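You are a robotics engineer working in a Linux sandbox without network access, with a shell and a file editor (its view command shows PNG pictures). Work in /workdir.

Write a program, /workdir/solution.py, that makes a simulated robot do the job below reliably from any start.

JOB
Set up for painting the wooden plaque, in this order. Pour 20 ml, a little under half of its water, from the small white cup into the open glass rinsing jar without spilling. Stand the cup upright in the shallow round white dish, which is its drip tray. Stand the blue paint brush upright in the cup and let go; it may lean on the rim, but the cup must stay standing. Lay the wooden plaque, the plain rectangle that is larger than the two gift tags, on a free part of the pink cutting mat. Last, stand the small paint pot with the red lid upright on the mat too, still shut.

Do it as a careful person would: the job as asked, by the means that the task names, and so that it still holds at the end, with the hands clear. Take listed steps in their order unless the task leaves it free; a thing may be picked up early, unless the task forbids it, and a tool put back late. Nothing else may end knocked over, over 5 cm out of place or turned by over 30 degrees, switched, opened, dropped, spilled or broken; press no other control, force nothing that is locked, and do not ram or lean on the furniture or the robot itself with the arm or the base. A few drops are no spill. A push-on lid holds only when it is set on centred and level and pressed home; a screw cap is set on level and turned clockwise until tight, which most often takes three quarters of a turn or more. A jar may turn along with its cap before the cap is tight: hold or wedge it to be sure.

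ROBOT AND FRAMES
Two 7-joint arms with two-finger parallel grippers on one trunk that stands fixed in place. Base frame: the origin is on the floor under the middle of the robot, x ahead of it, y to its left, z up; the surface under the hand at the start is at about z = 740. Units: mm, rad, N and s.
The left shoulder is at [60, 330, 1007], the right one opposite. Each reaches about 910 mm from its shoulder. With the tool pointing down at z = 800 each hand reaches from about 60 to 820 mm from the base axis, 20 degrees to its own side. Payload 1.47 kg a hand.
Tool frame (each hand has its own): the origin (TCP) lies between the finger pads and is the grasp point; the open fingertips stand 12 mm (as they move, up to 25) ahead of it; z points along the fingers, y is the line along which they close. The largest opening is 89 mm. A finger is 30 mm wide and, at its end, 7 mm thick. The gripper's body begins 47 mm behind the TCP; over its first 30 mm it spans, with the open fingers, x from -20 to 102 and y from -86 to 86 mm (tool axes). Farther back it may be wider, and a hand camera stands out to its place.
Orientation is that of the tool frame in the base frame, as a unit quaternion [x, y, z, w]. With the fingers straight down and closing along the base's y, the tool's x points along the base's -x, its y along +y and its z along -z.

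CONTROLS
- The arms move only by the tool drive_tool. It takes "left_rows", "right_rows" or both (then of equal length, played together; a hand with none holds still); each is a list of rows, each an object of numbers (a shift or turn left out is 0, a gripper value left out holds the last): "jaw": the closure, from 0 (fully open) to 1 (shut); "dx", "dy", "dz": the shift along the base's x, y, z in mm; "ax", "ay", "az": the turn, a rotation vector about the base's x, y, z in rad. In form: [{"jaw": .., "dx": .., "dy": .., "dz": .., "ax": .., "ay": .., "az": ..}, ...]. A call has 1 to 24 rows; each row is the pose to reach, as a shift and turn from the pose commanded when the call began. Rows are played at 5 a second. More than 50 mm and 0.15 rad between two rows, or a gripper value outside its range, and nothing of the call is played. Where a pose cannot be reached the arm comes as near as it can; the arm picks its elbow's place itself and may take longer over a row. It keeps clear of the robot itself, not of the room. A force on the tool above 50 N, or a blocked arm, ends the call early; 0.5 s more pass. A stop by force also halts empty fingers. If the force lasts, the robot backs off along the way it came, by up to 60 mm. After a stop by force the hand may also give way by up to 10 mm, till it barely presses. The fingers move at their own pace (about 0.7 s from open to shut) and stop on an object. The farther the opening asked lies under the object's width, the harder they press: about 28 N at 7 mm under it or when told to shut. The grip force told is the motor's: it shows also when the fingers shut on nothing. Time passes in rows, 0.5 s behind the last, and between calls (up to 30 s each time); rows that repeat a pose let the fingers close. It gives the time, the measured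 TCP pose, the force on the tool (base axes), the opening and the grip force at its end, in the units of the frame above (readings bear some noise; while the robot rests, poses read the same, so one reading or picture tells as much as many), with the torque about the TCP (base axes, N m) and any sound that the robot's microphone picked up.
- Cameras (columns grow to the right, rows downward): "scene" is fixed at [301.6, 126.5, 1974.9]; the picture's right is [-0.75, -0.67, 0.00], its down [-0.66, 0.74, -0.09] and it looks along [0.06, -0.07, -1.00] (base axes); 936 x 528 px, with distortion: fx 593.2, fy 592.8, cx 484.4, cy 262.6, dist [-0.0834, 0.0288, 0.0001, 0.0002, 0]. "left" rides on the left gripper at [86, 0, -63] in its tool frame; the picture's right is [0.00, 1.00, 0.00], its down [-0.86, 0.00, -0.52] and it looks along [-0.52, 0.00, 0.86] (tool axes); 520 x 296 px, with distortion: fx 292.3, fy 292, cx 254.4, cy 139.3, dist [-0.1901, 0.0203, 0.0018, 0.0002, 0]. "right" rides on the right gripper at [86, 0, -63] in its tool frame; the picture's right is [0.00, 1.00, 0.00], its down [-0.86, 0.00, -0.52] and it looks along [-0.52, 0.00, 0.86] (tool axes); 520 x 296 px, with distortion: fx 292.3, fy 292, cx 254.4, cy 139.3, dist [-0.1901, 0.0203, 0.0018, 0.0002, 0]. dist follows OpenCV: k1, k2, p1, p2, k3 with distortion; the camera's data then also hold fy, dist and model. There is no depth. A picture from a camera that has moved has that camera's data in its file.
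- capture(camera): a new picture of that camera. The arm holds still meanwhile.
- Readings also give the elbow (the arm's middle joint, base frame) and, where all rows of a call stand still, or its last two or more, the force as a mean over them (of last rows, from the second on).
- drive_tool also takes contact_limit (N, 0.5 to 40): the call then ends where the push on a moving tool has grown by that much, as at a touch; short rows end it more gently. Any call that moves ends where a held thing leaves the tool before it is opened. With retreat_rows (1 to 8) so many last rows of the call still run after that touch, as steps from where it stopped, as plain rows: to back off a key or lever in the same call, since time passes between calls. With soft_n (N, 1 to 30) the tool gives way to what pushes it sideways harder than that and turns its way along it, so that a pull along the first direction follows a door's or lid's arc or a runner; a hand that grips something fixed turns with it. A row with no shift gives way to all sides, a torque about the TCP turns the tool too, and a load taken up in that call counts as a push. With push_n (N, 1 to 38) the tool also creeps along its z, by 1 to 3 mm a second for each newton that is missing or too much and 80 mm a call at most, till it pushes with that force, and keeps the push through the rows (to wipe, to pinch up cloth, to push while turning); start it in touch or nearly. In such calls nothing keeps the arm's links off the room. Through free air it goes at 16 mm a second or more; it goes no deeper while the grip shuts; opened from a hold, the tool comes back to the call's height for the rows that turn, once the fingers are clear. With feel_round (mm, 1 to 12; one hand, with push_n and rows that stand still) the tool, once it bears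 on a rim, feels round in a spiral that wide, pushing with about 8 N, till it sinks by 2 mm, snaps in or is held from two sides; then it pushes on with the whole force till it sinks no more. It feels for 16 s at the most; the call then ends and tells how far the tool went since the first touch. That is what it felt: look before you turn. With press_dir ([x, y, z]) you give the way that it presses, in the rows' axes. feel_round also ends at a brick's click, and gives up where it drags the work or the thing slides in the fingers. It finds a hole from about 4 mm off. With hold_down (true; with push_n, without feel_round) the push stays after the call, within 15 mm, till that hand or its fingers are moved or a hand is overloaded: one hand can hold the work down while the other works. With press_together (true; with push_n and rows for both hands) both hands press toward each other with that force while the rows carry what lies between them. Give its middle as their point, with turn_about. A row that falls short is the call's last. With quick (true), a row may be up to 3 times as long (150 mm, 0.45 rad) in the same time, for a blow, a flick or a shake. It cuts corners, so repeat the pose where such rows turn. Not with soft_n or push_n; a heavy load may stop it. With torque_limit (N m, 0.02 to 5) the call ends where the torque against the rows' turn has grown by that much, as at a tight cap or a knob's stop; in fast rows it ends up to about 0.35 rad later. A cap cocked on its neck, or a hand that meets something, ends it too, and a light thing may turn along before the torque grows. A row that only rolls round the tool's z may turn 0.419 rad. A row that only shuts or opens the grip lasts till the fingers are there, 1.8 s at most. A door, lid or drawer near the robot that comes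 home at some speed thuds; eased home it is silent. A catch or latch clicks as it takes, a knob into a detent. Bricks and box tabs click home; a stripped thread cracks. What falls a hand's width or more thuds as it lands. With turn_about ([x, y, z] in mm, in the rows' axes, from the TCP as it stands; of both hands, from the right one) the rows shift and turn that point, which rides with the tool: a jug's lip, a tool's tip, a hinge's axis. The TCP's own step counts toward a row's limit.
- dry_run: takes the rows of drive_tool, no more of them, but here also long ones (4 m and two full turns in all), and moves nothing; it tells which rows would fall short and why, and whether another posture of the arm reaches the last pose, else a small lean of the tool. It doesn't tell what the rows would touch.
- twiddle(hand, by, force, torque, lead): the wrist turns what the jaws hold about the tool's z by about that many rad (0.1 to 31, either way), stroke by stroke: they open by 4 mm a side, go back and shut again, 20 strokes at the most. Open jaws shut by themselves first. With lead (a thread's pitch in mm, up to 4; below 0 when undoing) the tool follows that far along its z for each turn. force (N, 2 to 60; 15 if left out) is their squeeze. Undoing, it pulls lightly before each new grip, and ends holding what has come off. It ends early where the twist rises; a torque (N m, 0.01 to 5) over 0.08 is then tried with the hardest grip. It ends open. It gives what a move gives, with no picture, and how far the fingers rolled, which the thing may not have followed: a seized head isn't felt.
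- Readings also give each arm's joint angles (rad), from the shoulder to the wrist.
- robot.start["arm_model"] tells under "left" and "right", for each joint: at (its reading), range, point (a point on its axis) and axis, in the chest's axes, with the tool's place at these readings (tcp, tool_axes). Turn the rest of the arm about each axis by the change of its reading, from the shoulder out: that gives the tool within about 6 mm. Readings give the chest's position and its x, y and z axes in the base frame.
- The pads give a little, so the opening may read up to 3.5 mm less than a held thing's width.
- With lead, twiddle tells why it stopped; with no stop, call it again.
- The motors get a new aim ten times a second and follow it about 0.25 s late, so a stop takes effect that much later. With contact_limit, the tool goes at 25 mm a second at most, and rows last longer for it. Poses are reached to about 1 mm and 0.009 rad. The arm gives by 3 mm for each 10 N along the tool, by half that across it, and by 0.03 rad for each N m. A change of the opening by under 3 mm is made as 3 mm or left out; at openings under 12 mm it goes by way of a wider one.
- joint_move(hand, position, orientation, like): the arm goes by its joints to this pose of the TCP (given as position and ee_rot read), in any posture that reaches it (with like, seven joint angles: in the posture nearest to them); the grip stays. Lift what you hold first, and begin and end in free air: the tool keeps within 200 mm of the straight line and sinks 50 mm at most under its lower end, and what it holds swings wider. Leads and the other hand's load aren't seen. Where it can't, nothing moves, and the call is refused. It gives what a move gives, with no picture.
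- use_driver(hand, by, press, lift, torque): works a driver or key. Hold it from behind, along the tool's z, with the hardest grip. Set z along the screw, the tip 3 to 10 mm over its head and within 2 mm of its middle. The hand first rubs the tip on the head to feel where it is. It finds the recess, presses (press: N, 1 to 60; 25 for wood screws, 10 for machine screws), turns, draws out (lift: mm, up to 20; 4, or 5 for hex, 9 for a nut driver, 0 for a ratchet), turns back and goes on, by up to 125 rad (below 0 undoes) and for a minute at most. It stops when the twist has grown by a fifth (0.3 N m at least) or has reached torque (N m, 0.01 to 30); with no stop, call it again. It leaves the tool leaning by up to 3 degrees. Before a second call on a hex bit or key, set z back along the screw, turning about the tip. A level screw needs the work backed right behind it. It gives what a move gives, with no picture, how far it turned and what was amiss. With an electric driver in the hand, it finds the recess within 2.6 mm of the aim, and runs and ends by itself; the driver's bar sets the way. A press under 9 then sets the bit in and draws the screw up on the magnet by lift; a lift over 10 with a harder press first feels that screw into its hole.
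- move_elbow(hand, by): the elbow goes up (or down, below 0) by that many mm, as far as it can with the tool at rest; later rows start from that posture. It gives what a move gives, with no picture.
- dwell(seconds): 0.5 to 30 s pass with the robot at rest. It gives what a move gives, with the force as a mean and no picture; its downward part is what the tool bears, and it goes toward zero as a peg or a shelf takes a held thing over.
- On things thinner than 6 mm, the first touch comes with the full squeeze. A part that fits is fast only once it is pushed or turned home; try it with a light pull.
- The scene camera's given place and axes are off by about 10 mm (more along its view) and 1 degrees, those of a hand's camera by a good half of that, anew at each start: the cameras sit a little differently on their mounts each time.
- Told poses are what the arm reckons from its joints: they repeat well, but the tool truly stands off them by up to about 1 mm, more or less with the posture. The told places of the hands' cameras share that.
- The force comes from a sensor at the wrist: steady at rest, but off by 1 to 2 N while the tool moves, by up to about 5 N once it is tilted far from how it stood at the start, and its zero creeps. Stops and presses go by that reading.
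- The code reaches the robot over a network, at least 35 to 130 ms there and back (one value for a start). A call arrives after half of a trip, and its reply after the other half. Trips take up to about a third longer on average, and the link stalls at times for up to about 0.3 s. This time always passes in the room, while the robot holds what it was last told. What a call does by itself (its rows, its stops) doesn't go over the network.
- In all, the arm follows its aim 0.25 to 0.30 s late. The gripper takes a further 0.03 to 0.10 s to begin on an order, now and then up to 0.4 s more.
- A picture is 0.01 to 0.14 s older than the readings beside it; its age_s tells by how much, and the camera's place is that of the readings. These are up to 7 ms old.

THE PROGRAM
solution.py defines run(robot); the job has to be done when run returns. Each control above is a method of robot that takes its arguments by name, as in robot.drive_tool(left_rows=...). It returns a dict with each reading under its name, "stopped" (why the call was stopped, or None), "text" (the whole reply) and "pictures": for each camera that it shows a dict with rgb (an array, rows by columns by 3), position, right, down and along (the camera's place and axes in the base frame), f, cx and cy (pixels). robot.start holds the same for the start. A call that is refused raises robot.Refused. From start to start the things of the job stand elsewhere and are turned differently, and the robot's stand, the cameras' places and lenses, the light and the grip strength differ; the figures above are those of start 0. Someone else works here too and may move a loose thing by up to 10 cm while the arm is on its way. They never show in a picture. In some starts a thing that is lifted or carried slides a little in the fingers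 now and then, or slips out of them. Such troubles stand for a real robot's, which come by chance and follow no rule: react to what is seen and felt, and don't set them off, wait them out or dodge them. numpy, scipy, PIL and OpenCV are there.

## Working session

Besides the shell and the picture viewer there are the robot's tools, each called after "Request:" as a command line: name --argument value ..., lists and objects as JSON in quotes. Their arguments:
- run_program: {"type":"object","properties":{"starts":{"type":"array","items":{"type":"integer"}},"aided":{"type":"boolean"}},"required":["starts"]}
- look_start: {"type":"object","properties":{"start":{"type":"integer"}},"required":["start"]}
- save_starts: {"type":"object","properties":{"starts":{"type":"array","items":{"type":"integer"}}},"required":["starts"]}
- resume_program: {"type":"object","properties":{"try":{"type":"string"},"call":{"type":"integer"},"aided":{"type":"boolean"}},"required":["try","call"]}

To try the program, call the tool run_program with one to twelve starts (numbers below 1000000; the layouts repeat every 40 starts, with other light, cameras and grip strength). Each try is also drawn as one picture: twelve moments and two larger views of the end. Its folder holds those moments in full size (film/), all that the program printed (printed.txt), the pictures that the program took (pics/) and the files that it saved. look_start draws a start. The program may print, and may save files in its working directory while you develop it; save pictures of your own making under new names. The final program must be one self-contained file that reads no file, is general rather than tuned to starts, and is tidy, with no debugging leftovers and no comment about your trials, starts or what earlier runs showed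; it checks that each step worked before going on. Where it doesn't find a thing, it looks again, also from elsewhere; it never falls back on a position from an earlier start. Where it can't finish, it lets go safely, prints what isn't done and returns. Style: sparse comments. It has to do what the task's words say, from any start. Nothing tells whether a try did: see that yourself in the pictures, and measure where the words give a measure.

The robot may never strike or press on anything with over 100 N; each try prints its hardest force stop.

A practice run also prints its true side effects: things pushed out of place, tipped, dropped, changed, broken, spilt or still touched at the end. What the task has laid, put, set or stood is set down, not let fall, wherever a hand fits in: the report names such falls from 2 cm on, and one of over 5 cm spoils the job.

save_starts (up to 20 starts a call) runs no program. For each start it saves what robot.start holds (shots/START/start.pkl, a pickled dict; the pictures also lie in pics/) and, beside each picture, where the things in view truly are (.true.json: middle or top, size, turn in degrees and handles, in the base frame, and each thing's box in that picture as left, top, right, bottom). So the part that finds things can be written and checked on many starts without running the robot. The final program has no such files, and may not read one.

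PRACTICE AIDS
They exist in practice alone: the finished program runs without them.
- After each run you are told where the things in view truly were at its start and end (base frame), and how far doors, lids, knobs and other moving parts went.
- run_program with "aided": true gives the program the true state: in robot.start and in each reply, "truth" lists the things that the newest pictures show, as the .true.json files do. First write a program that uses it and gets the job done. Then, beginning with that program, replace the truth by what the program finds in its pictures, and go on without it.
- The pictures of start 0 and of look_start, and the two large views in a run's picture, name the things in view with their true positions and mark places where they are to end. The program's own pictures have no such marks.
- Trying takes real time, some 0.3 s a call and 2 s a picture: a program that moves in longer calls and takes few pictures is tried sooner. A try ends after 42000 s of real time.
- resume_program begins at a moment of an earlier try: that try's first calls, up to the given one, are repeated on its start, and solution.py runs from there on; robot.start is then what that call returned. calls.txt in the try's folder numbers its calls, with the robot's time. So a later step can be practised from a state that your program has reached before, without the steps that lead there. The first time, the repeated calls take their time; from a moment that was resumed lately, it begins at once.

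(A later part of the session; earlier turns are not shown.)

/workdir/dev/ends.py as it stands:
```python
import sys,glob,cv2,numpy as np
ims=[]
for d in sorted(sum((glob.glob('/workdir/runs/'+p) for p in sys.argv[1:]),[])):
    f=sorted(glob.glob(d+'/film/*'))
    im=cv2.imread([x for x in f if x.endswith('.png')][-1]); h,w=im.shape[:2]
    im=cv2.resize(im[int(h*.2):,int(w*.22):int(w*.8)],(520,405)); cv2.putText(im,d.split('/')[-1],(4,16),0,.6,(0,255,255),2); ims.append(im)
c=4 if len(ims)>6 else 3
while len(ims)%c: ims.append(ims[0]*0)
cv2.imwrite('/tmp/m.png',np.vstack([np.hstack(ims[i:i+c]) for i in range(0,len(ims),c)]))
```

View /tmp/m.png

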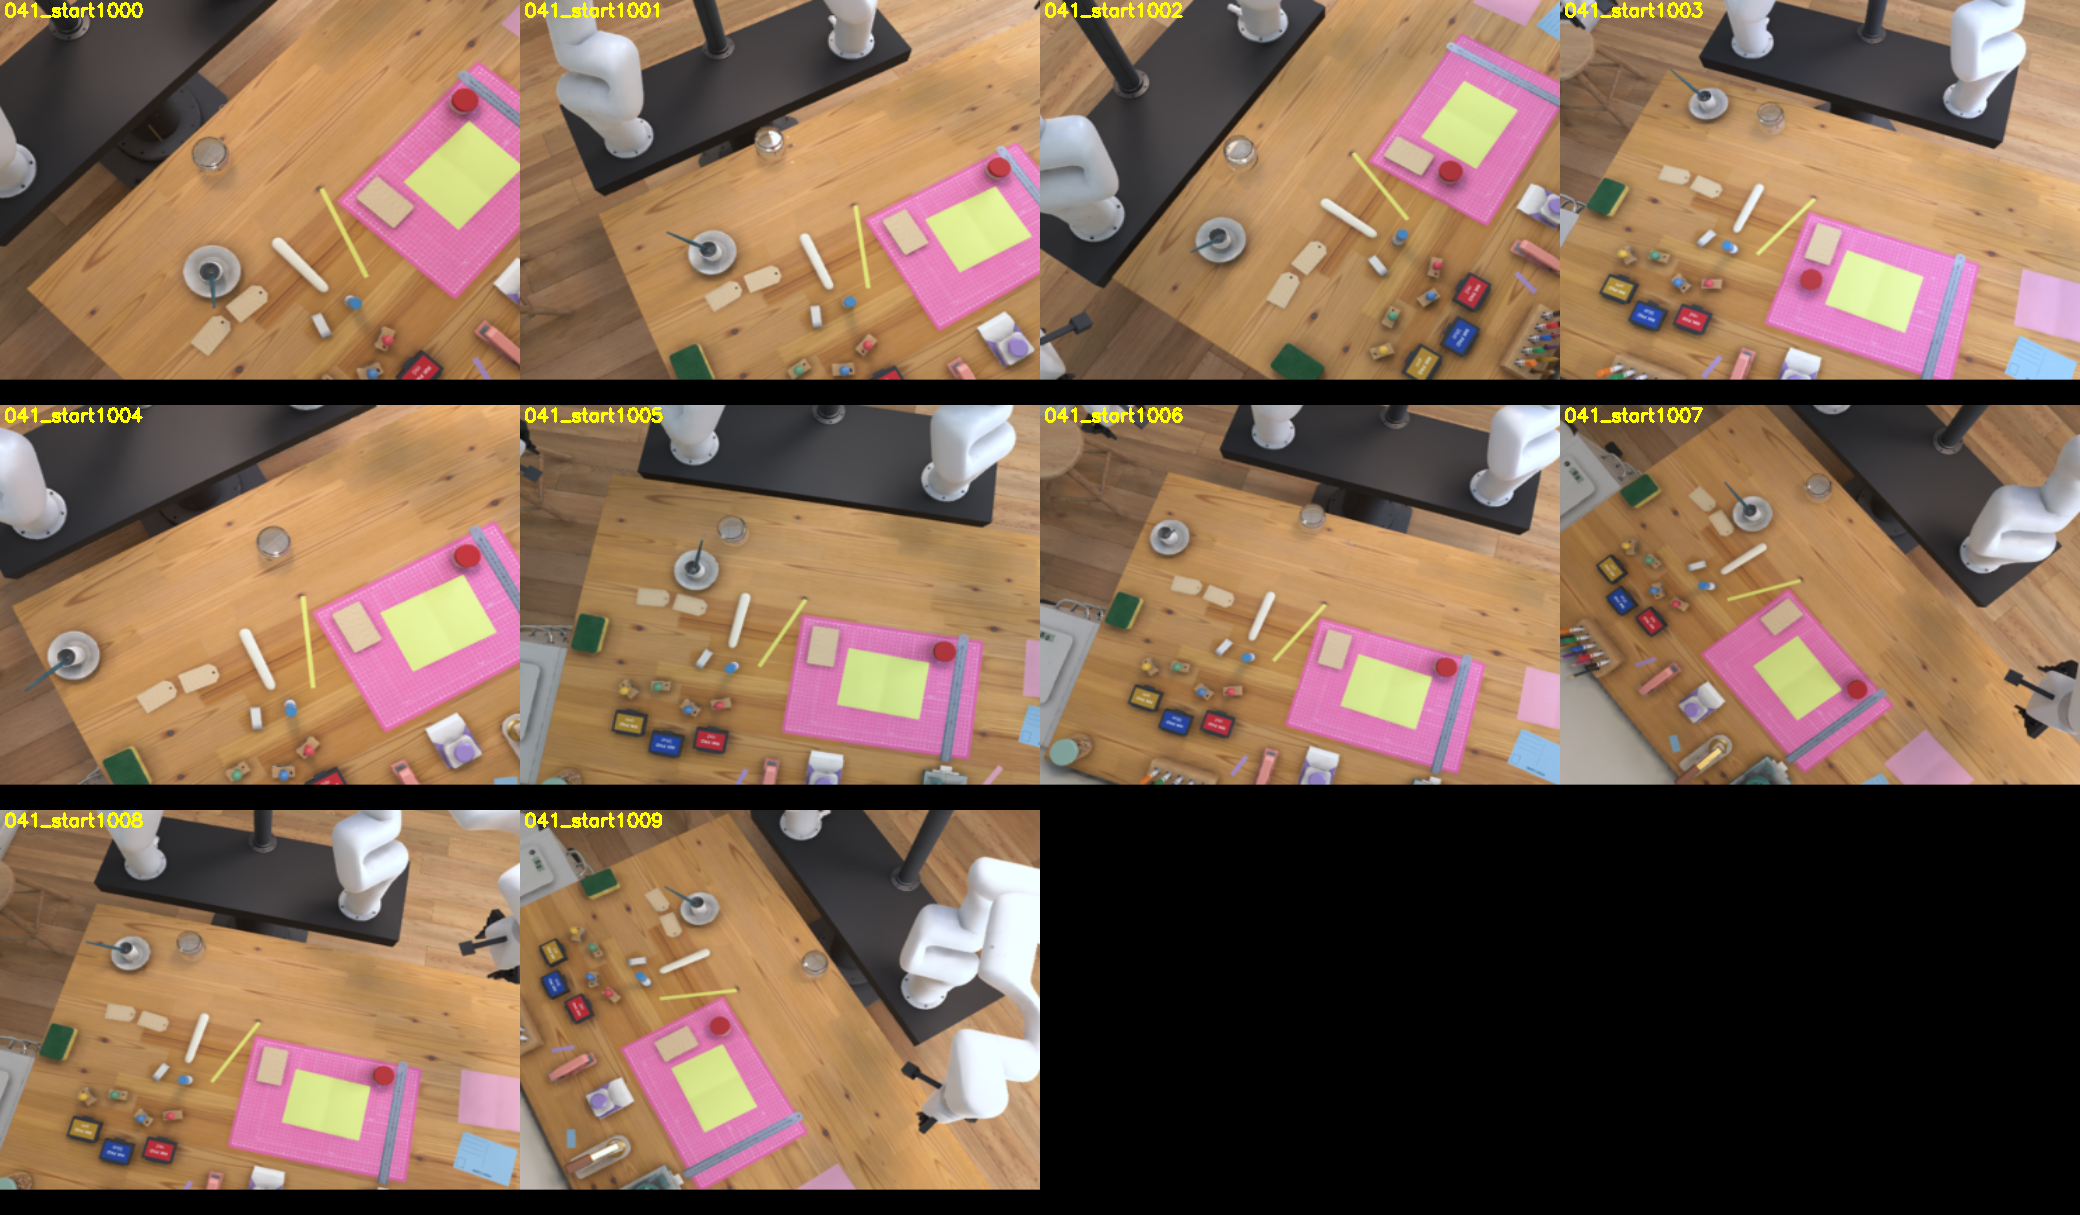

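Request:
run_program --starts '[1010,1011,1012,1013,1014,1015,1016,1017,1018,1019]'

```text
start 1010: the program ran to its end; ended at 286 s after 222 calls; force stops 0; side effects: none; picture: runs/042_start1010/film.png
truly, at the start (base frame, mm): cup of clean water middle [222.0, -98.0, 770.0], turned -82.0 degrees; rinsing jar middle [220.0, -311.0, 782.0], turned -147.0 degrees; bead dish middle [392.0, -357.0, 752.0], turned 147.0 degrees; paint brush middle [217.0, 37.0, 745.0], turned -76.0 degrees; water cup top [222.0, -98.0, 744.0], turned -82.0 degrees; wooden plaque middle [267.0, 243.0, 743.0], turned 24.0 degrees; pink cutting mat top [650.0, 300.0, 742.0], turned -90.0 degrees; paint pot middle [410.0, 0.0, 760.0], turned -90.0 degrees; paint pot lid middle [410.0, 0.0, 776.0], turned -90.0 degrees; wooden gift tag middle [510.0, -295.0, 741.0], turned -85.0 degrees; wooden gift tag middle [515.0, -200.0, 741.0], turned -96.0 degrees; paper folding stick middle [535.0, -75.0, 743.0], turned -4.0 degrees; glue stick cap middle [655.0, -65.0, 816.0], turned -90.0 degrees; paper strip middle [550.0, 36.0, 740.0], its own corners [[452.0, 72.0, 740.0], [645.0, -10.0, 740.0], [649.0, -1.0, 740.0], [456.0, 81.0, 740.0]], 100% lying open; eraser middle [650.0, -140.0, 745.0], turned -22.0 degrees; green-backed scouring sponge middle [630.0, -425.0, 756.0]
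truly, at the end (base frame, mm): cup of clean water middle [392.0, -357.0, 778.0], turned 174.0 degrees; rinsing jar middle [220.0, -311.0, 782.0], turned -147.0 degrees; bead dish middle [392.0, -357.0, 752.0], turned 147.0 degrees; paint brush middle [384.0, -333.0, 836.0], turned -75.0 degrees; wooden plaque middle [566.0, 140.0, 745.0], turned 1.0 degrees; pink cutting mat top [650.0, 300.0, 742.0], turned -90.0 degrees; paint pot middle [668.0, 144.0, 762.0], turned -76.0 degrees; perforated card middle [545.0, 735.0, 742.0], its own corners [[467.0, 832.0, 740.0], [474.0, 632.0, 740.0], [624.0, 638.0, 740.0], [617.0, 837.0, 740.0]], 100% lying open
truly, parts that move: corner rounder button slides from 0 (shut) to 8 (open) mm: -0 at the start, -0 to -0 on the way, -0 at the end
Done; about 20.0 ml poured.

start 1011: the program ran to its end; ended at 423 s after 315 calls; force stops 0; side effects: none; picture: runs/042_start1011/film.png
truly, at the start (base frame, mm): cup of clean water middle [400.0, -467.0, 770.0], turned -60.0 degrees; rinsing jar middle [266.0, -261.0, 782.0], turned -155.0 degrees; bead dish middle [420.0, -250.0, 752.0], turned -90.0 degrees; paint brush middle [346.0, 58.0, 745.0], turned -23.0 degrees; water cup top [400.0, -467.0, 744.0], turned -60.0 degrees; wooden plaque middle [281.0, 290.0, 743.0], turned 2.0 degrees; pink cutting mat top [650.0, 250.0, 742.0], turned -90.0 degrees; paint pot middle [410.0, -50.0, 760.0], turned -90.0 degrees; wooden gift tag middle [510.0, -345.0, 741.0], turned -85.0 degrees; paint pot lid middle [410.0, -50.0, 776.0], turned -90.0 degrees; green-backed scouring sponge middle [630.0, -475.0, 756.0]; wooden gift tag middle [515.0, -250.0, 741.0], turned -96.0 degrees; paper strip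 middle [550.0, -14.0, 740.0], its own corners [[452.0, 22.0, 740.0], [645.0, -60.0, 740.0], [649.0, -51.0, 740.0], [456.0, 31.0, 740.0]], 100% lying open; glue stick cap middle [655.0, -115.0, 816.0], turned -90.0 degrees; paper folding stick middle [535.0, -125.0, 743.0], turned -4.0 degrees
truly, at the end (base frame, mm): cup of clean water middle [420.0, -250.0, 778.0], turned -60.0 degrees; rinsing jar middle [266.0, -261.0, 782.0], turned -155.0 degrees; bead dish middle [420.0, -250.0, 752.0], turned -90.0 degrees; paint brush middle [395.0, -257.0, 835.0], turned 14.0 degrees; water cup top [420.0, -250.0, 752.0], turned -60.0 degrees; wooden plaque middle [567.0, 87.0, 745.0], turned 0.0 degrees; pink cutting mat top [650.0, 250.0, 742.0], turned -90.0 degrees; paint pot middle [535.0, 370.0, 762.0], turned -112.0 degrees; perforated card middle [545.0, 685.0, 742.0], its own corners [[467.0, 782.0, 740.0], [474.0, 582.0, 740.0], [624.0, 588.0, 740.0], [617.0, 787.0, 740.0]], 100% lying open; paint pot lid middle [535.0, 370.0, 778.0], turned -112.0 degrees; wooden gift tag middle [510.0, -345.0, 741.0], turned -85.0 degrees
truly, parts that move: punch drawer slides from 0 (shut) to 92 (open) mm: 0 at the start, 0 to 0 on the way, 0 at the end
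Setback: the brush slipped out of the fingers
Setback: the brush slipped out of the fingers
Setback: the fingers missed the brush
Setback: the brush slipped out of the fingers
Done; about 20.3 ml poured.

start 1012: the program ran to its end; ended at 316 s after 241 calls; force stops 0; side effects: none; picture: runs/042_start1012/film.png
truly, at the start (base frame, mm): cup of clean water middle [375.0, -156.0, 770.0], turned 35.0 degrees; rinsing jar middle [376.0, 101.0, 782.0], turned 26.0 degrees; bead dish middle [397.0, -401.0, 752.0], turned 89.0 degrees; paint brush middle [232.0, -41.0, 745.0], turned 83.0 degrees; water cup top [375.0, -156.0, 744.0], turned 35.0 degrees; wooden plaque middle [385.0, 380.0, 743.0], turned 100.0 degrees; pink cutting mat top [650.0, 300.0, 742.0], turned -90.0 degrees; paint pot middle [410.0, 0.0, 760.0], turned -90.0 degrees; paint pot lid middle [410.0, 0.0, 776.0], turned -90.0 degrees; paper strip middle [550.0, 36.0, 740.0], its own corners [[452.0, 72.0, 740.0], [645.0, -10.0, 740.0], [649.0, -1.0, 740.0], [456.0, 81.0, 740.0]], 100% lying open; perforated card middle [643.0, 296.0, 744.0], its own corners [[572.0, 399.0, 742.0], [564.0, 199.0, 742.0], [714.0, 193.0, 742.0], [722.0, 393.0, 742.0]], 100% lying open; cutting mat middle [650.0, 300.0, 741.0], turned -90.0 degrees; wooden gift tag middle [515.0, -200.0, 741.0], turned -96.0 degrees; paper folding stick middle [535.0, -75.0, 743.0], turned -4.0 degrees; glue stick cap middle [655.0, -65.0, 816.0], turned -90.0 degrees; wooden gift tag middle [510.0, -295.0, 741.0], turned -85.0 degrees
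truly, at the end (base frame, mm): cup of clean water middle [398.0, -398.0, 778.0], turned -16.0 degrees; rinsing jar middle [376.0, 101.0, 782.0], turned 26.0 degrees; bead dish middle [397.0, -401.0, 752.0], turned 89.0 degrees; paint brush middle [397.0, -423.0, 835.0], turned 89.0 degrees; wooden plaque middle [568.0, 140.0, 745.0], turned 180.0 degrees; pink cutting mat top [650.0, 300.0, 742.0], turned -90.0 degrees; paint pot middle [534.0, 413.0, 762.0], turned -92.0 degrees; paint pot lid middle [534.0, 413.0, 778.0], turned -92.0 degrees; perforated card middle [545.0, 735.0, 742.0], its own corners [[467.0, 832.0, 740.0], [474.0, 632.0, 740.0], [624.0, 638.0, 740.0], [617.0, 837.0, 740.0]], 100% lying open
truly, parts that move: punch drawer slides from 0 (shut) to 92 (open) mm: 0 at the start, 0 to 0 on the way, 0 at the end; corner rounder button slides from 0 (shut) to 8 (open) mm: -0 at the start, -0 to -0 on the way, -0 at the end; circle punch ram slides from 0 (shut) to 4 (open) mm: -0 at the start, -0 to -0 on the way, -0 at the end
Setback: the brush slipped out of the fingers
Done; about 22.7 ml poured.

start 1013: the program ran to its end; ended at 276 s after 221 calls; force stops 0; side effects: none; picture: runs/042_start1013/film.png
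truly, at the start (base frame, mm): cup of clean water middle [258.0, -131.0, 770.0], turned 59.0 degrees; rinsing jar middle [318.0, 5.0, 782.0], turned 60.0 degrees; bead dish middle [340.0, -352.0, 752.0], turned -7.0 degrees; paint brush middle [282.0, 214.0, 745.0], turned 2.0 degrees; water cup top [258.0, -131.0, 744.0], turned 59.0 degrees; wooden plaque middle [370.0, 331.0, 743.0], turned -136.0 degrees; pink cutting mat top [650.0, 350.0, 742.0], turned -90.0 degrees; paint pot middle [410.0, 50.0, 760.0], turned -90.0 degrees; paint pot lid middle [410.0, 50.0, 776.0], turned -90.0 degrees; wooden gift tag middle [515.0, -150.0, 741.0], turned -96.0 degrees; wooden gift tag middle [510.0, -245.0, 741.0], turned -85.0 degrees; paper folding stick middle [535.0, -25.0, 743.0], turned -4.0 degrees; glue stick cap middle [655.0, -15.0, 816.0], turned -90.0 degrees
truly, at the end (base frame, mm): cup of clean water middle [338.0, -351.0, 778.0], turned 59.0 degrees; rinsing jar middle [318.0, 5.0, 782.0], turned 60.0 degrees; bead dish middle [340.0, -352.0, 752.0], turned -7.0 degrees; paint brush middle [313.0, -354.0, 836.0], turned 2.0 degrees; water cup top [338.0, -351.0, 752.0], turned 59.0 degrees; wooden plaque middle [565.0, 188.0, 745.0], turned 0.0 degrees; pink cutting mat top [650.0, 350.0, 742.0], turned -90.0 degrees
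truly, parts that move: corner rounder button slides from 0 (shut) to 8 (open) mm: -0 at the start, -0 to -0 on the way, -0 at the end
Done; about 20.3 ml poured.

start 1014: the program ran to its end; ended at 260 s after 216 calls; force stops 0; side effects: none; picture: runs/042_start1014/film.png
truly, at the start (base frame, mm): cup of clean water middle [392.0, -54.0, 770.0], turned 16.0 degrees; rinsing jar middle [216.0, -148.0, 782.0], turned -57.0 degrees; bead dish middle [369.0, -319.0, 752.0], turned 40.0 degrees; paint brush middle [301.0, 110.0, 745.0], turned 51.0 degrees; water cup top [392.0, -54.0, 744.0], turned 16.0 degrees; wooden plaque middle [380.0, 394.0, 743.0], turned -25.0 degrees; pink cutting mat top [650.0, 350.0, 742.0], turned -90.0 degrees; paint pot middle [410.0, 50.0, 760.0], turned -90.0 degrees; paint pot lid middle [410.0, 50.0, 776.0], turned -90.0 degrees; wooden gift tag middle [515.0, -150.0, 741.0], turned -96.0 degrees; wooden gift tag middle [510.0, -245.0, 741.0], turned -85.0 degrees; paper strip middle [550.0, 86.0, 740.0], its own corners [[452.0, 122.0, 740.0], [645.0, 40.0, 740.0], [649.0, 49.0, 740.0], [456.0, 131.0, 740.0]], 100% lying open; glue stick cap middle [655.0, -15.0, 816.0], turned -90.0 degrees; paper folding stick middle [535.0, -25.0, 743.0], turned -4.0 degrees; eraser middle [650.0, -90.0, 745.0], turned -22.0 degrees; glue stick middle [655.0, -15.0, 778.0], turned -90.0 degrees
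truly, at the end (base frame, mm): cup of clean water middle [369.0, -320.0, 778.0], turned 31.0 degrees; rinsing jar middle [216.0, -148.0, 782.0], turned -57.0 degrees; bead dish middle [369.0, -319.0, 752.0], turned 40.0 degrees; paint brush middle [356.0, -342.0, 835.0], turned 60.0 degrees; water cup top [369.0, -320.0, 752.0], turned 31.0 degrees; wooden plaque middle [566.0, 188.0, 745.0], turned 0.0 degrees; pink cutting mat top [650.0, 350.0, 742.0], turned -90.0 degrees; paint pot middle [666.0, 196.0, 762.0], turned -70.0 degrees
truly, parts that move: corner rounder button slides from 0 (shut) to 8 (open) mm: -0 at the start, -0 to -0 on the way, -0 at the end
Done; about 20.6 ml poured.

start 1015: the program ran to its end; ended at 345 s after 263 calls; force stops 0; side effects: none; picture: runs/042_start1015/film.png
truly, at the start (base frame, mm): cup of clean water middle [198.0, -16.0, 770.0], turned 96.0 degrees; rinsing jar middle [226.0, -213.0, 782.0], turned -140.0 degrees; bead dish middle [386.0, -203.0, 752.0], turned 33.0 degrees; paint brush middle [267.0, 90.0, 745.0], turned -151.0 degrees; water cup top [198.0, -16.0, 744.0], turned 96.0 degrees; wooden plaque middle [386.0, 378.0, 743.0], turned -176.0 degrees; pink cutting mat top [650.0, 350.0, 742.0], turned -90.0 degrees; paint pot middle [410.0, 50.0, 760.0], turned -90.0 degrees; paint pot lid middle [410.0, 50.0, 776.0], turned -90.0 degrees; paper strip middle [550.0, 86.0, 740.0], its own corners [[452.0, 122.0, 740.0], [645.0, 40.0, 740.0], [649.0, 49.0, 740.0], [456.0, 131.0, 740.0]], 100% lying open; wooden gift tag middle [515.0, -150.0, 741.0], turned -96.0 degrees; perforated card middle [643.0, 346.0, 744.0], its own corners [[572.0, 449.0, 742.0], [564.0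, 250.0, 742.0], [714.0, 244.0, 742.0], [722.0, 443.0, 742.0]], 100% lying open
truly, at the end (base frame, mm): cup of clean water middle [386.0, -204.0, 778.0], turned 87.0 degrees; rinsing jar middle [226.0, -213.0, 782.0], turned -139.0 degrees; bead dish middle [386.0, -203.0, 752.0], turned 33.0 degrees; paint brush middle [405.0, -222.0, 835.0], turned 136.0 degrees; water cup top [386.0, -204.0, 752.0], turned 87.0 degrees; wooden plaque middle [567.0, 187.0, 745.0], turned -180.0 degrees; pink cutting mat top [650.0, 350.0, 742.0], turned -90.0 degrees
truly, parts that move: corner rounder button slides from 0 (shut) to 8 (open) mm: -0 at the start, -0 to -0 on the way, -0 at the end
Setback: the brush slipped out of the fingers
Setback: the fingers missed the brush
Done; about 21.4 ml poured.

start 1016: the program ran to its end; ended at 280 s after 220 calls; force stops 0; side effects: none; picture: runs/042_start1016/film.png
truly, at the start (base frame, mm): cup of clean water middle [394.0, -418.0, 770.0], turned 82.0 degrees; rinsing jar middle [314.0, -122.0, 782.0], turned -20.0 degrees; bead dish middle [470.0, -200.0, 752.0], turned -90.0 degrees; paint brush middle [322.0, 219.0, 745.0], turned -9.0 degrees; water cup top [394.0, -418.0, 744.0], turned 82.0 degrees; wooden plaque middle [471.0, 238.0, 743.0], turned -108.0 degrees; pink cutting mat top [700.0, 300.0, 742.0], turned -90.0 degrees; paint pot middle [460.0, 0.0, 760.0], turned -90.0 degrees; paint pot lid middle [460.0, 0.0, 776.0], turned -90.0 degrees; wooden gift tag middle [560.0, -295.0, 741.0], turned -85.0 degrees; wooden gift tag middle [565.0, -200.0, 741.0], turned -96.0 degrees; paper folding stick middle [585.0, -75.0, 743.0], turned -4.0 degrees; paper strip middle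 [600.0, 36.0, 740.0], its own corners [[502.0, 72.0, 740.0], [695.0, -10.0, 740.0], [699.0, -1.0, 740.0], [506.0, 81.0, 740.0]], 100% lying open
truly, at the end (base frame, mm): cup of clean water middle [470.0, -200.0, 778.0], turned 82.0 degrees; rinsing jar middle [314.0, -122.0, 782.0], turned -20.0 degrees; bead dish middle [470.0, -200.0, 752.0], turned -90.0 degrees; paint brush middle [448.0, -189.0, 836.0], turned -32.0 degrees; water cup top [470.0, -200.0, 752.0], turned 82.0 degrees; wooden plaque middle [617.0, 140.0, 745.0], turned 0.0 degrees; pink cutting mat top [700.0, 300.0, 742.0], turned -90.0 degrees; paint pot middle [585.0, 417.0, 762.0], turned -105.0 degrees; paint pot lid middle [585.0, 417.0, 778.0], turned -105.0 degrees
truly, parts that move: punch drawer slides from 0 (shut) to 92 (open) mm: 0 at the start, 0 to 0 on the way, 0 at the end; circle punch ram slides from 0 (shut) to 4 (open) mm: -0 at the start, -0 to -0 on the way, -0 at the end
Done; about 20.2 ml poured.

start 1017: the program ran to its end; ended at 310 s after 249 calls; force stops 0; side effects: none; picture: runs/042_start1017/film.png
truly, at the start (base frame, mm): cup of clean water middle [279.0, -331.0, 770.0], turned -140.0 degrees; rinsing jar middle [269.0, -41.0, 782.0], turned -111.0 degrees; bead dish middle [397.0, -84.0, 752.0], turned 99.0 degrees; paint brush middle [299.0, 118.0, 745.0], turned -25.0 degrees; water cup top [279.0, -331.0, 744.0], turned -140.0 degrees; wooden plaque middle [294.0, 346.0, 743.0], turned 66.0 degrees; pink cutting mat top [700.0, 350.0, 742.0], turned -90.0 degrees; paint pot middle [460.0, 50.0, 760.0], turned -90.0 degrees; paint pot lid middle [460.0, 50.0, 776.0], turned -90.0 degrees; paper strip middle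 [600.0, 86.0, 740.0], its own corners [[502.0, 122.0, 740.0], [695.0, 40.0, 740.0], [699.0, 49.0, 740.0], [506.0, 131.0, 740.0]], 100% lying open; perforated card middle [693.0, 346.0, 744.0], its own corners [[622.0, 449.0, 742.0], [614.0, 250.0, 742.0], [764.0, 244.0, 742.0], [772.0, 443.0, 742.0]], 100% lying open
truly, at the end (base frame, mm): cup of clean water middle [397.0, -84.0, 778.0], turned -153.0 degrees; rinsing jar middle [269.0, -41.0, 782.0], turned -111.0 degrees; bead dish middle [397.0, -84.0, 752.0], turned 99.0 degrees; paint brush middle [372.0, -79.0, 836.0], turned -14.0 degrees; water cup top [397.0, -84.0, 752.0], turned -153.0 degrees; wooden plaque middle [744.0, 188.0, 745.0], turned -180.0 degrees; pink cutting mat top [700.0, 350.0, 742.0], turned -90.0 degrees; paint pot middle [594.0, 203.0, 762.0], turned -100.0 degrees
truly, parts that move: corner rounder button slides from 0 (shut) to 8 (open) mm: -0 at the start, -0 to -0 on the way, -0 at the end
Setback: the plaque slipped out of the fingers
Done; about 19.2 ml poured.

start 1018: the program ran to its end; ended at 326 s after 251 calls; force stops 0; side effects: none; picture: runs/042_start1018/film.png
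truly, at the start (base frame, mm): cup of clean water middle [215.0, -49.0, 770.0], turned -7.0 degrees; rinsing jar middle [239.0, -236.0, 782.0], turned -32.0 degrees; bead dish middle [420.0, -200.0, 752.0], turned -90.0 degrees; paint brush middle [284.0, 51.0, 745.0], turned 157.0 degrees; water cup top [215.0, -49.0, 744.0], turned -7.0 degrees; wooden plaque middle [234.0, 245.0, 743.0], turned 157.0 degrees; pink cutting mat top [650.0, 300.0, 742.0], turned -90.0 degrees; paint pot middle [410.0, 0.0, 760.0], turned -90.0 degrees; wooden gift tag middle [515.0, -200.0, 741.0], turned -96.0 degrees; paint pot lid middle [410.0, 0.0, 776.0], turned -90.0 degrees; wooden gift tag middle [510.0, -295.0, 741.0], turned -85.0 degrees; glue stick cap middle [655.0, -65.0, 816.0], turned -90.0 degrees; paper folding stick middle [535.0, -75.0, 743.0], turned -4.0 degrees; glue stick middle [655.0, -65.0, 778.0], turned -90.0 degrees; eraser middle [650.0, -140.0, 745.0], turned -22.0 degrees; paper strip middle [550.0, 36.0, 740.0], its own corners [[452.0, 72.0, 740.0], [645.0, -10.0, 740.0], [649.0, -1.0, 740.0], [456.0, 81.0, 740.0]], 100% lying open
truly, at the end (base frame, mm): cup of clean water middle [421.0, -201.0, 778.0], turned -7.0 degrees; rinsing jar middle [239.0, -236.0, 782.0], turned -32.0 degrees; bead dish middle [420.0, -200.0, 752.0], turned -90.0 degrees; paint brush middle [443.0, -214.0, 836.0], turned 151.0 degrees; water cup top [421.0, -201.0, 752.0], turned -7.0 degrees; wooden plaque middle [570.0, 139.0, 745.0], turned 180.0 degrees; pink cutting mat top [650.0, 300.0, 742.0], turned -90.0 degrees; paint pot middle [534.0, 412.0, 762.0], turned -106.0 degrees; paint pot lid middle [534.0, 412.0, 778.0], turned -106.0 degrees; perforated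 card middle [545.0, 735.0, 742.0], its own corners [[467.0, 832.0, 740.0], [474.0, 633.0, 740.0], [623.0, 638.0, 740.0], [616.0, 837.0, 740.0]], 100% lying open
truly, parts that move: punch drawer slides from 0 (shut) to 92 (open) mm: 0 at the start, 0 to 0 on the way, 0 at the end; circle punch ram slides from 0 (shut) to 4 (open) mm: -0 at the start, -0 to -0 on the way, -0 at the end
Setback: the fingers missed the brush
Done; about 20.2 ml poured.

start 1019: the program ran to its end; ended at 324 s after 240 calls; force stops 0; side effects: none; picture: runs/042_start1019/film.png
truly, at the start (base frame, mm): cup of clean water middle [282.0, -367.0, 770.0], turned 162.0 degrees; rinsing jar middle [255.0, -191.0, 782.0], turned 73.0 degrees; bead dish middle [404.0, -295.0, 752.0], turned -129.0 degrees; paint brush middle [261.0, 135.0, 745.0], turned -108.0 degrees; water cup top [282.0, -367.0, 744.0], turned 162.0 degrees; wooden plaque middle [352.0, 315.0, 743.0], turned -179.0 degrees; pink cutting mat top [650.0, 300.0, 742.0], turned -90.0 degrees; paint pot middle [410.0, 0.0, 760.0], turned -90.0 degrees; paint pot lid middle [410.0, 0.0, 776.0], turned -90.0 degrees; paper strip middle [550.0, 36.0, 740.0], its own corners [[452.0, 72.0, 740.0], [645.0, -10.0, 740.0], [649.0, -1.0, 740.0], [456.0, 81.0, 740.0]], 100% lying open; wooden gift tag middle [510.0, -295.0, 741.0], turned -85.0 degrees; wooden gift tag middle [515.0, -200.0, 741.0], turned -96.0 degrees; paper folding stick middle [535.0, -75.0, 743.0], turned -4.0 degrees; glue stick cap middle [655.0, -65.0, 816.0], turned -90.0 degrees; glue stick middle [655.0, -65.0, 778.0], turned -90.0 degrees
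truly, at the end (base frame, mm): cup of clean water middle [404.0, -296.0, 778.0], turned 176.0 degrees; rinsing jar middle [255.0, -191.0, 782.0], turned 73.0 degrees; bead dish middle [404.0, -295.0, 752.0], turned -129.0 degrees; paint brush middle [412.0, -320.0, 836.0], turned 106.0 degrees; wooden plaque middle [567.0, 141.0, 745.0], turned -180.0 degrees; pink cutting mat top [650.0, 300.0, 742.0], turned -90.0 degrees; paint pot middle [667.0, 145.0, 762.0], turned -76.0 degrees; perforated card middle [545.0, 735.0, 742.0], its own corners [[467.0, 832.0, 740.0], [474.0, 632.0, 740.0], [624.0, 638.0, 740.0], [617.0, 837.0, 740.0]], 100% lying open
truly, parts that move: corner rounder button slides from 0 (shut) to 8 (open) mm: -0 at the start, -0 to -0 on the way, -0 at the end
Setback: the brush slipped out of the fingers
Done; about 19.8 ml poured.
```

```bash
cd /workdir && python dev/ends.py '042*'; cat dev/offheld.py | head -40; cat dev/offlevel.py | head -40
```

```text
from offlevel import *
run=sys.argv[1]; m,ids,axes,eye=mount(run)
frame=Pose(np.zeros(3),0.0,CUP_LEAN).R.T
first=None
for a in sys.argv[2:]:
    v=View(pic(run,int(a)),m); e,ax=v.told; R=ax@axes.T; p=e-R@eye
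    guess=np.array([0,0,6.])+26*frame[:,2]
    rim,share=fit_held_rim(v,R@frame,p+R@guess)
    loc=(rim-p)@R
    if first is None: first=loc
    print(a,'lean %.2f'%np.degrees(np.arctan2(R[2,0],-R[2,2])),p.round(),loc.round(2),((loc-first)@frame).round(2),round(share,2))
import sys,json,glob,os,numpy as np,cv2
sys.path.insert(0,'/workdir')
import solution as S
from solution import *
def pic(run,i,cam='right'):
    d=json.load(open(f'/workdir/runs/{run}/pics/{i:03d}_{cam}.json')); d['rgb']=cv2.imread(f'/workdir/runs/{run}/pics/{i:03d}_{cam}.png')[...,::-1].copy(); return d
def mount(run):
    ids=sorted(int(os.path.basename(f)[:3]) for f in glob.glob(f'/workdir/runs/{run}/pics/*_right.png'))
    p0=pic(run,0); v0=View(p0); R0=np.diag([-1.,1,-1]); axes=R0.T@v0.R; eye=np.array([86,0,-63.])
    vs=[]
    for i in ids[1:7]:
        v=View(pic(run,i)); e,a=v.told; R=a@axes.T; v.hide_fingers(e-R@eye,R,88.8,9); vs.append(v)
    return calibrate(vs),ids,axes,eye
def profile(view,rim,spokes):
    depths=np.arange(5.0,CUP_DEPTH-3,0.25); axis=UP
    wall = rim + spokes[:, None] * CUP_BORE - depths[:, None] * axis
    sight = view.p - wall
    opening = wall + sight * (depths / (sight @ axis))[..., None]
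    ok=np.linalg.norm(opening - rim, axis=-1) < CUP_BORE - 1
    return depths,mean_of_known(np.where(ok, view.sample(wall, "pale"), np.nan)),mean_of_known(np.where(ok, view.sample(wall, "light"), np.nan))
if __name__=='__main__':
    run=sys.argv[1]; m,ids,axes,eye=mount(run); print(m)
    for a in sys.argv[2:]:
        i,base=a.split(':'); v=View(pic(run,int(i)),m)
        s=find(v,'cup',float(base))[0]; away=s.at-v.p
        sp=heading(np.arctan2(away[1],away[0])+np.linspace(-.65,.65,60))
        print(i,s.at.round(1),round(s.score,2),water_depth(v,s.at,UP,sp))
        d,p,l=profile(v,s.at,sp); print('  ',' '.join(f'{x:.0f}:{y:.2f}' for x,y in zip(d[::6],p[::6]) if np.isfinite(y)))
```

View /tmp/m.png

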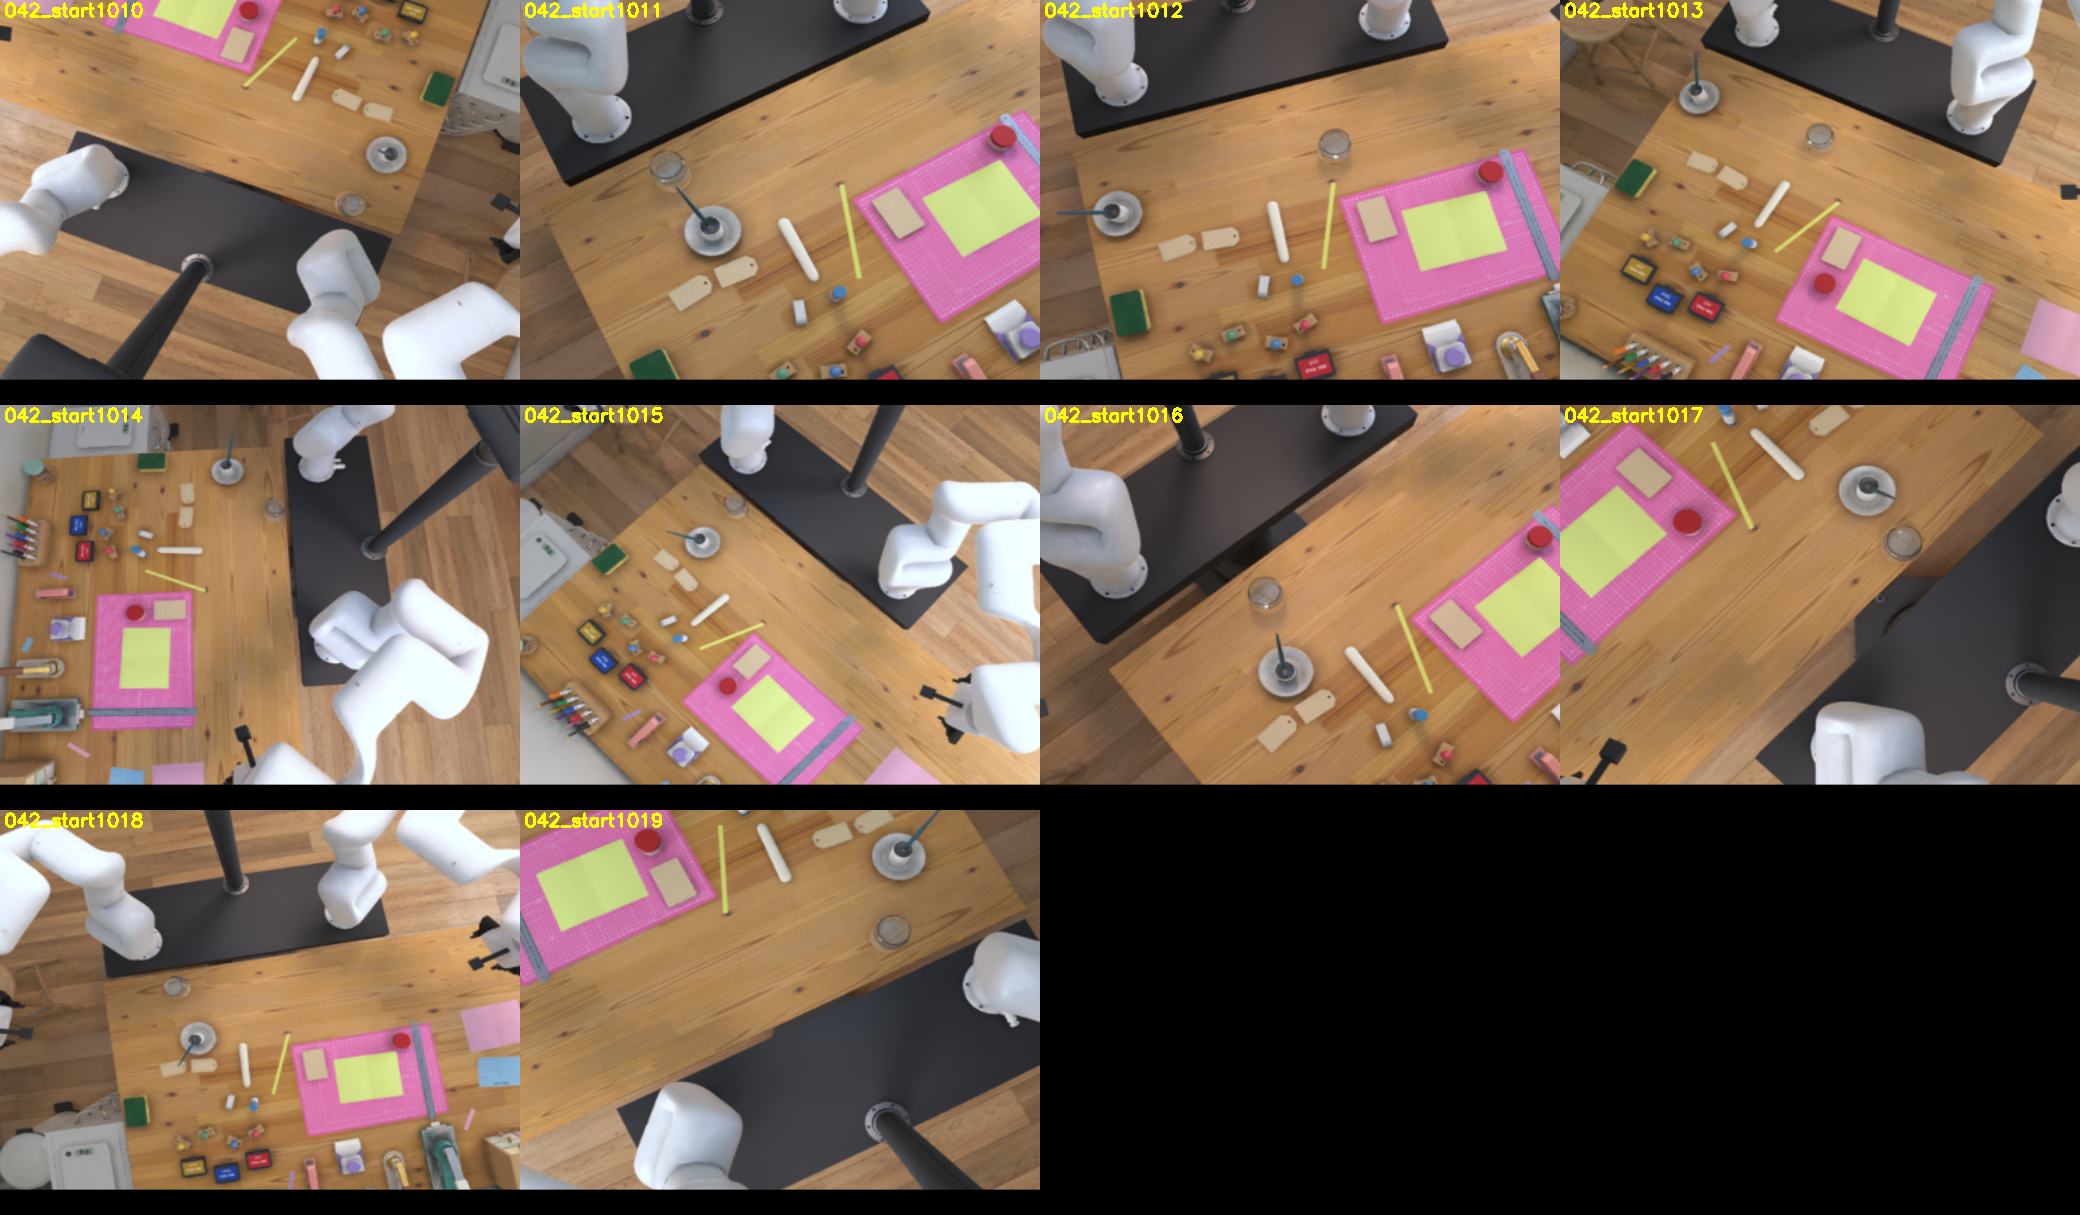

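```bash
cd /workdir/dev && ids=$(ls ../runs/042_start1012/pics | grep right.png | cut -c1-3 | sed -n '8,24p' | tr '\n' ' '); echo $ids; python offheld.py 042_start1012 $(echo $ids | cut -d' ' -f7-14) 2>&1 | tail -12
```

```text
056 060 063 067 071 074 076 078 082 084 085 088 089 093 098 099 103
076 lean 40.03 [ 376. -159.  779.] [ 15.6    0.15 -13.55] [0. 0. 0.] 0.62
078 lean 39.74 [ 375. -159.  821.] [ 15.61   0.13 -13.55] [-0.01 -0.02  0.01] 0.62
082 lean 40.17 [335.  31. 821.] [ 15.51   0.11 -13.54] [ 0.06 -0.04 -0.07] 0.62
084 lean 40.21 [335.  31. 880.] [ 15.26   0.09 -13.85] [ 0.45 -0.06  0.02] 0.62
085 lean 40.22 [335.  31. 880.] [ 15.25   0.09 -13.85] [ 0.46 -0.06  0.01] 0.62
088 lean 9.68 [362.  77. 877.] [ 15.34  -0.   -13.92] [ 0.44 -0.15  0.12] 0.59
089 lean 9.72 [362.  77. 877.] [ 15.22   0.03 -13.82] [ 0.46 -0.12 -0.03] 0.59
093 lean 39.89 [370.  88. 870.] [15.86  0.11 -6.27] [-4.88 -0.04 -5.41] 0.68
```

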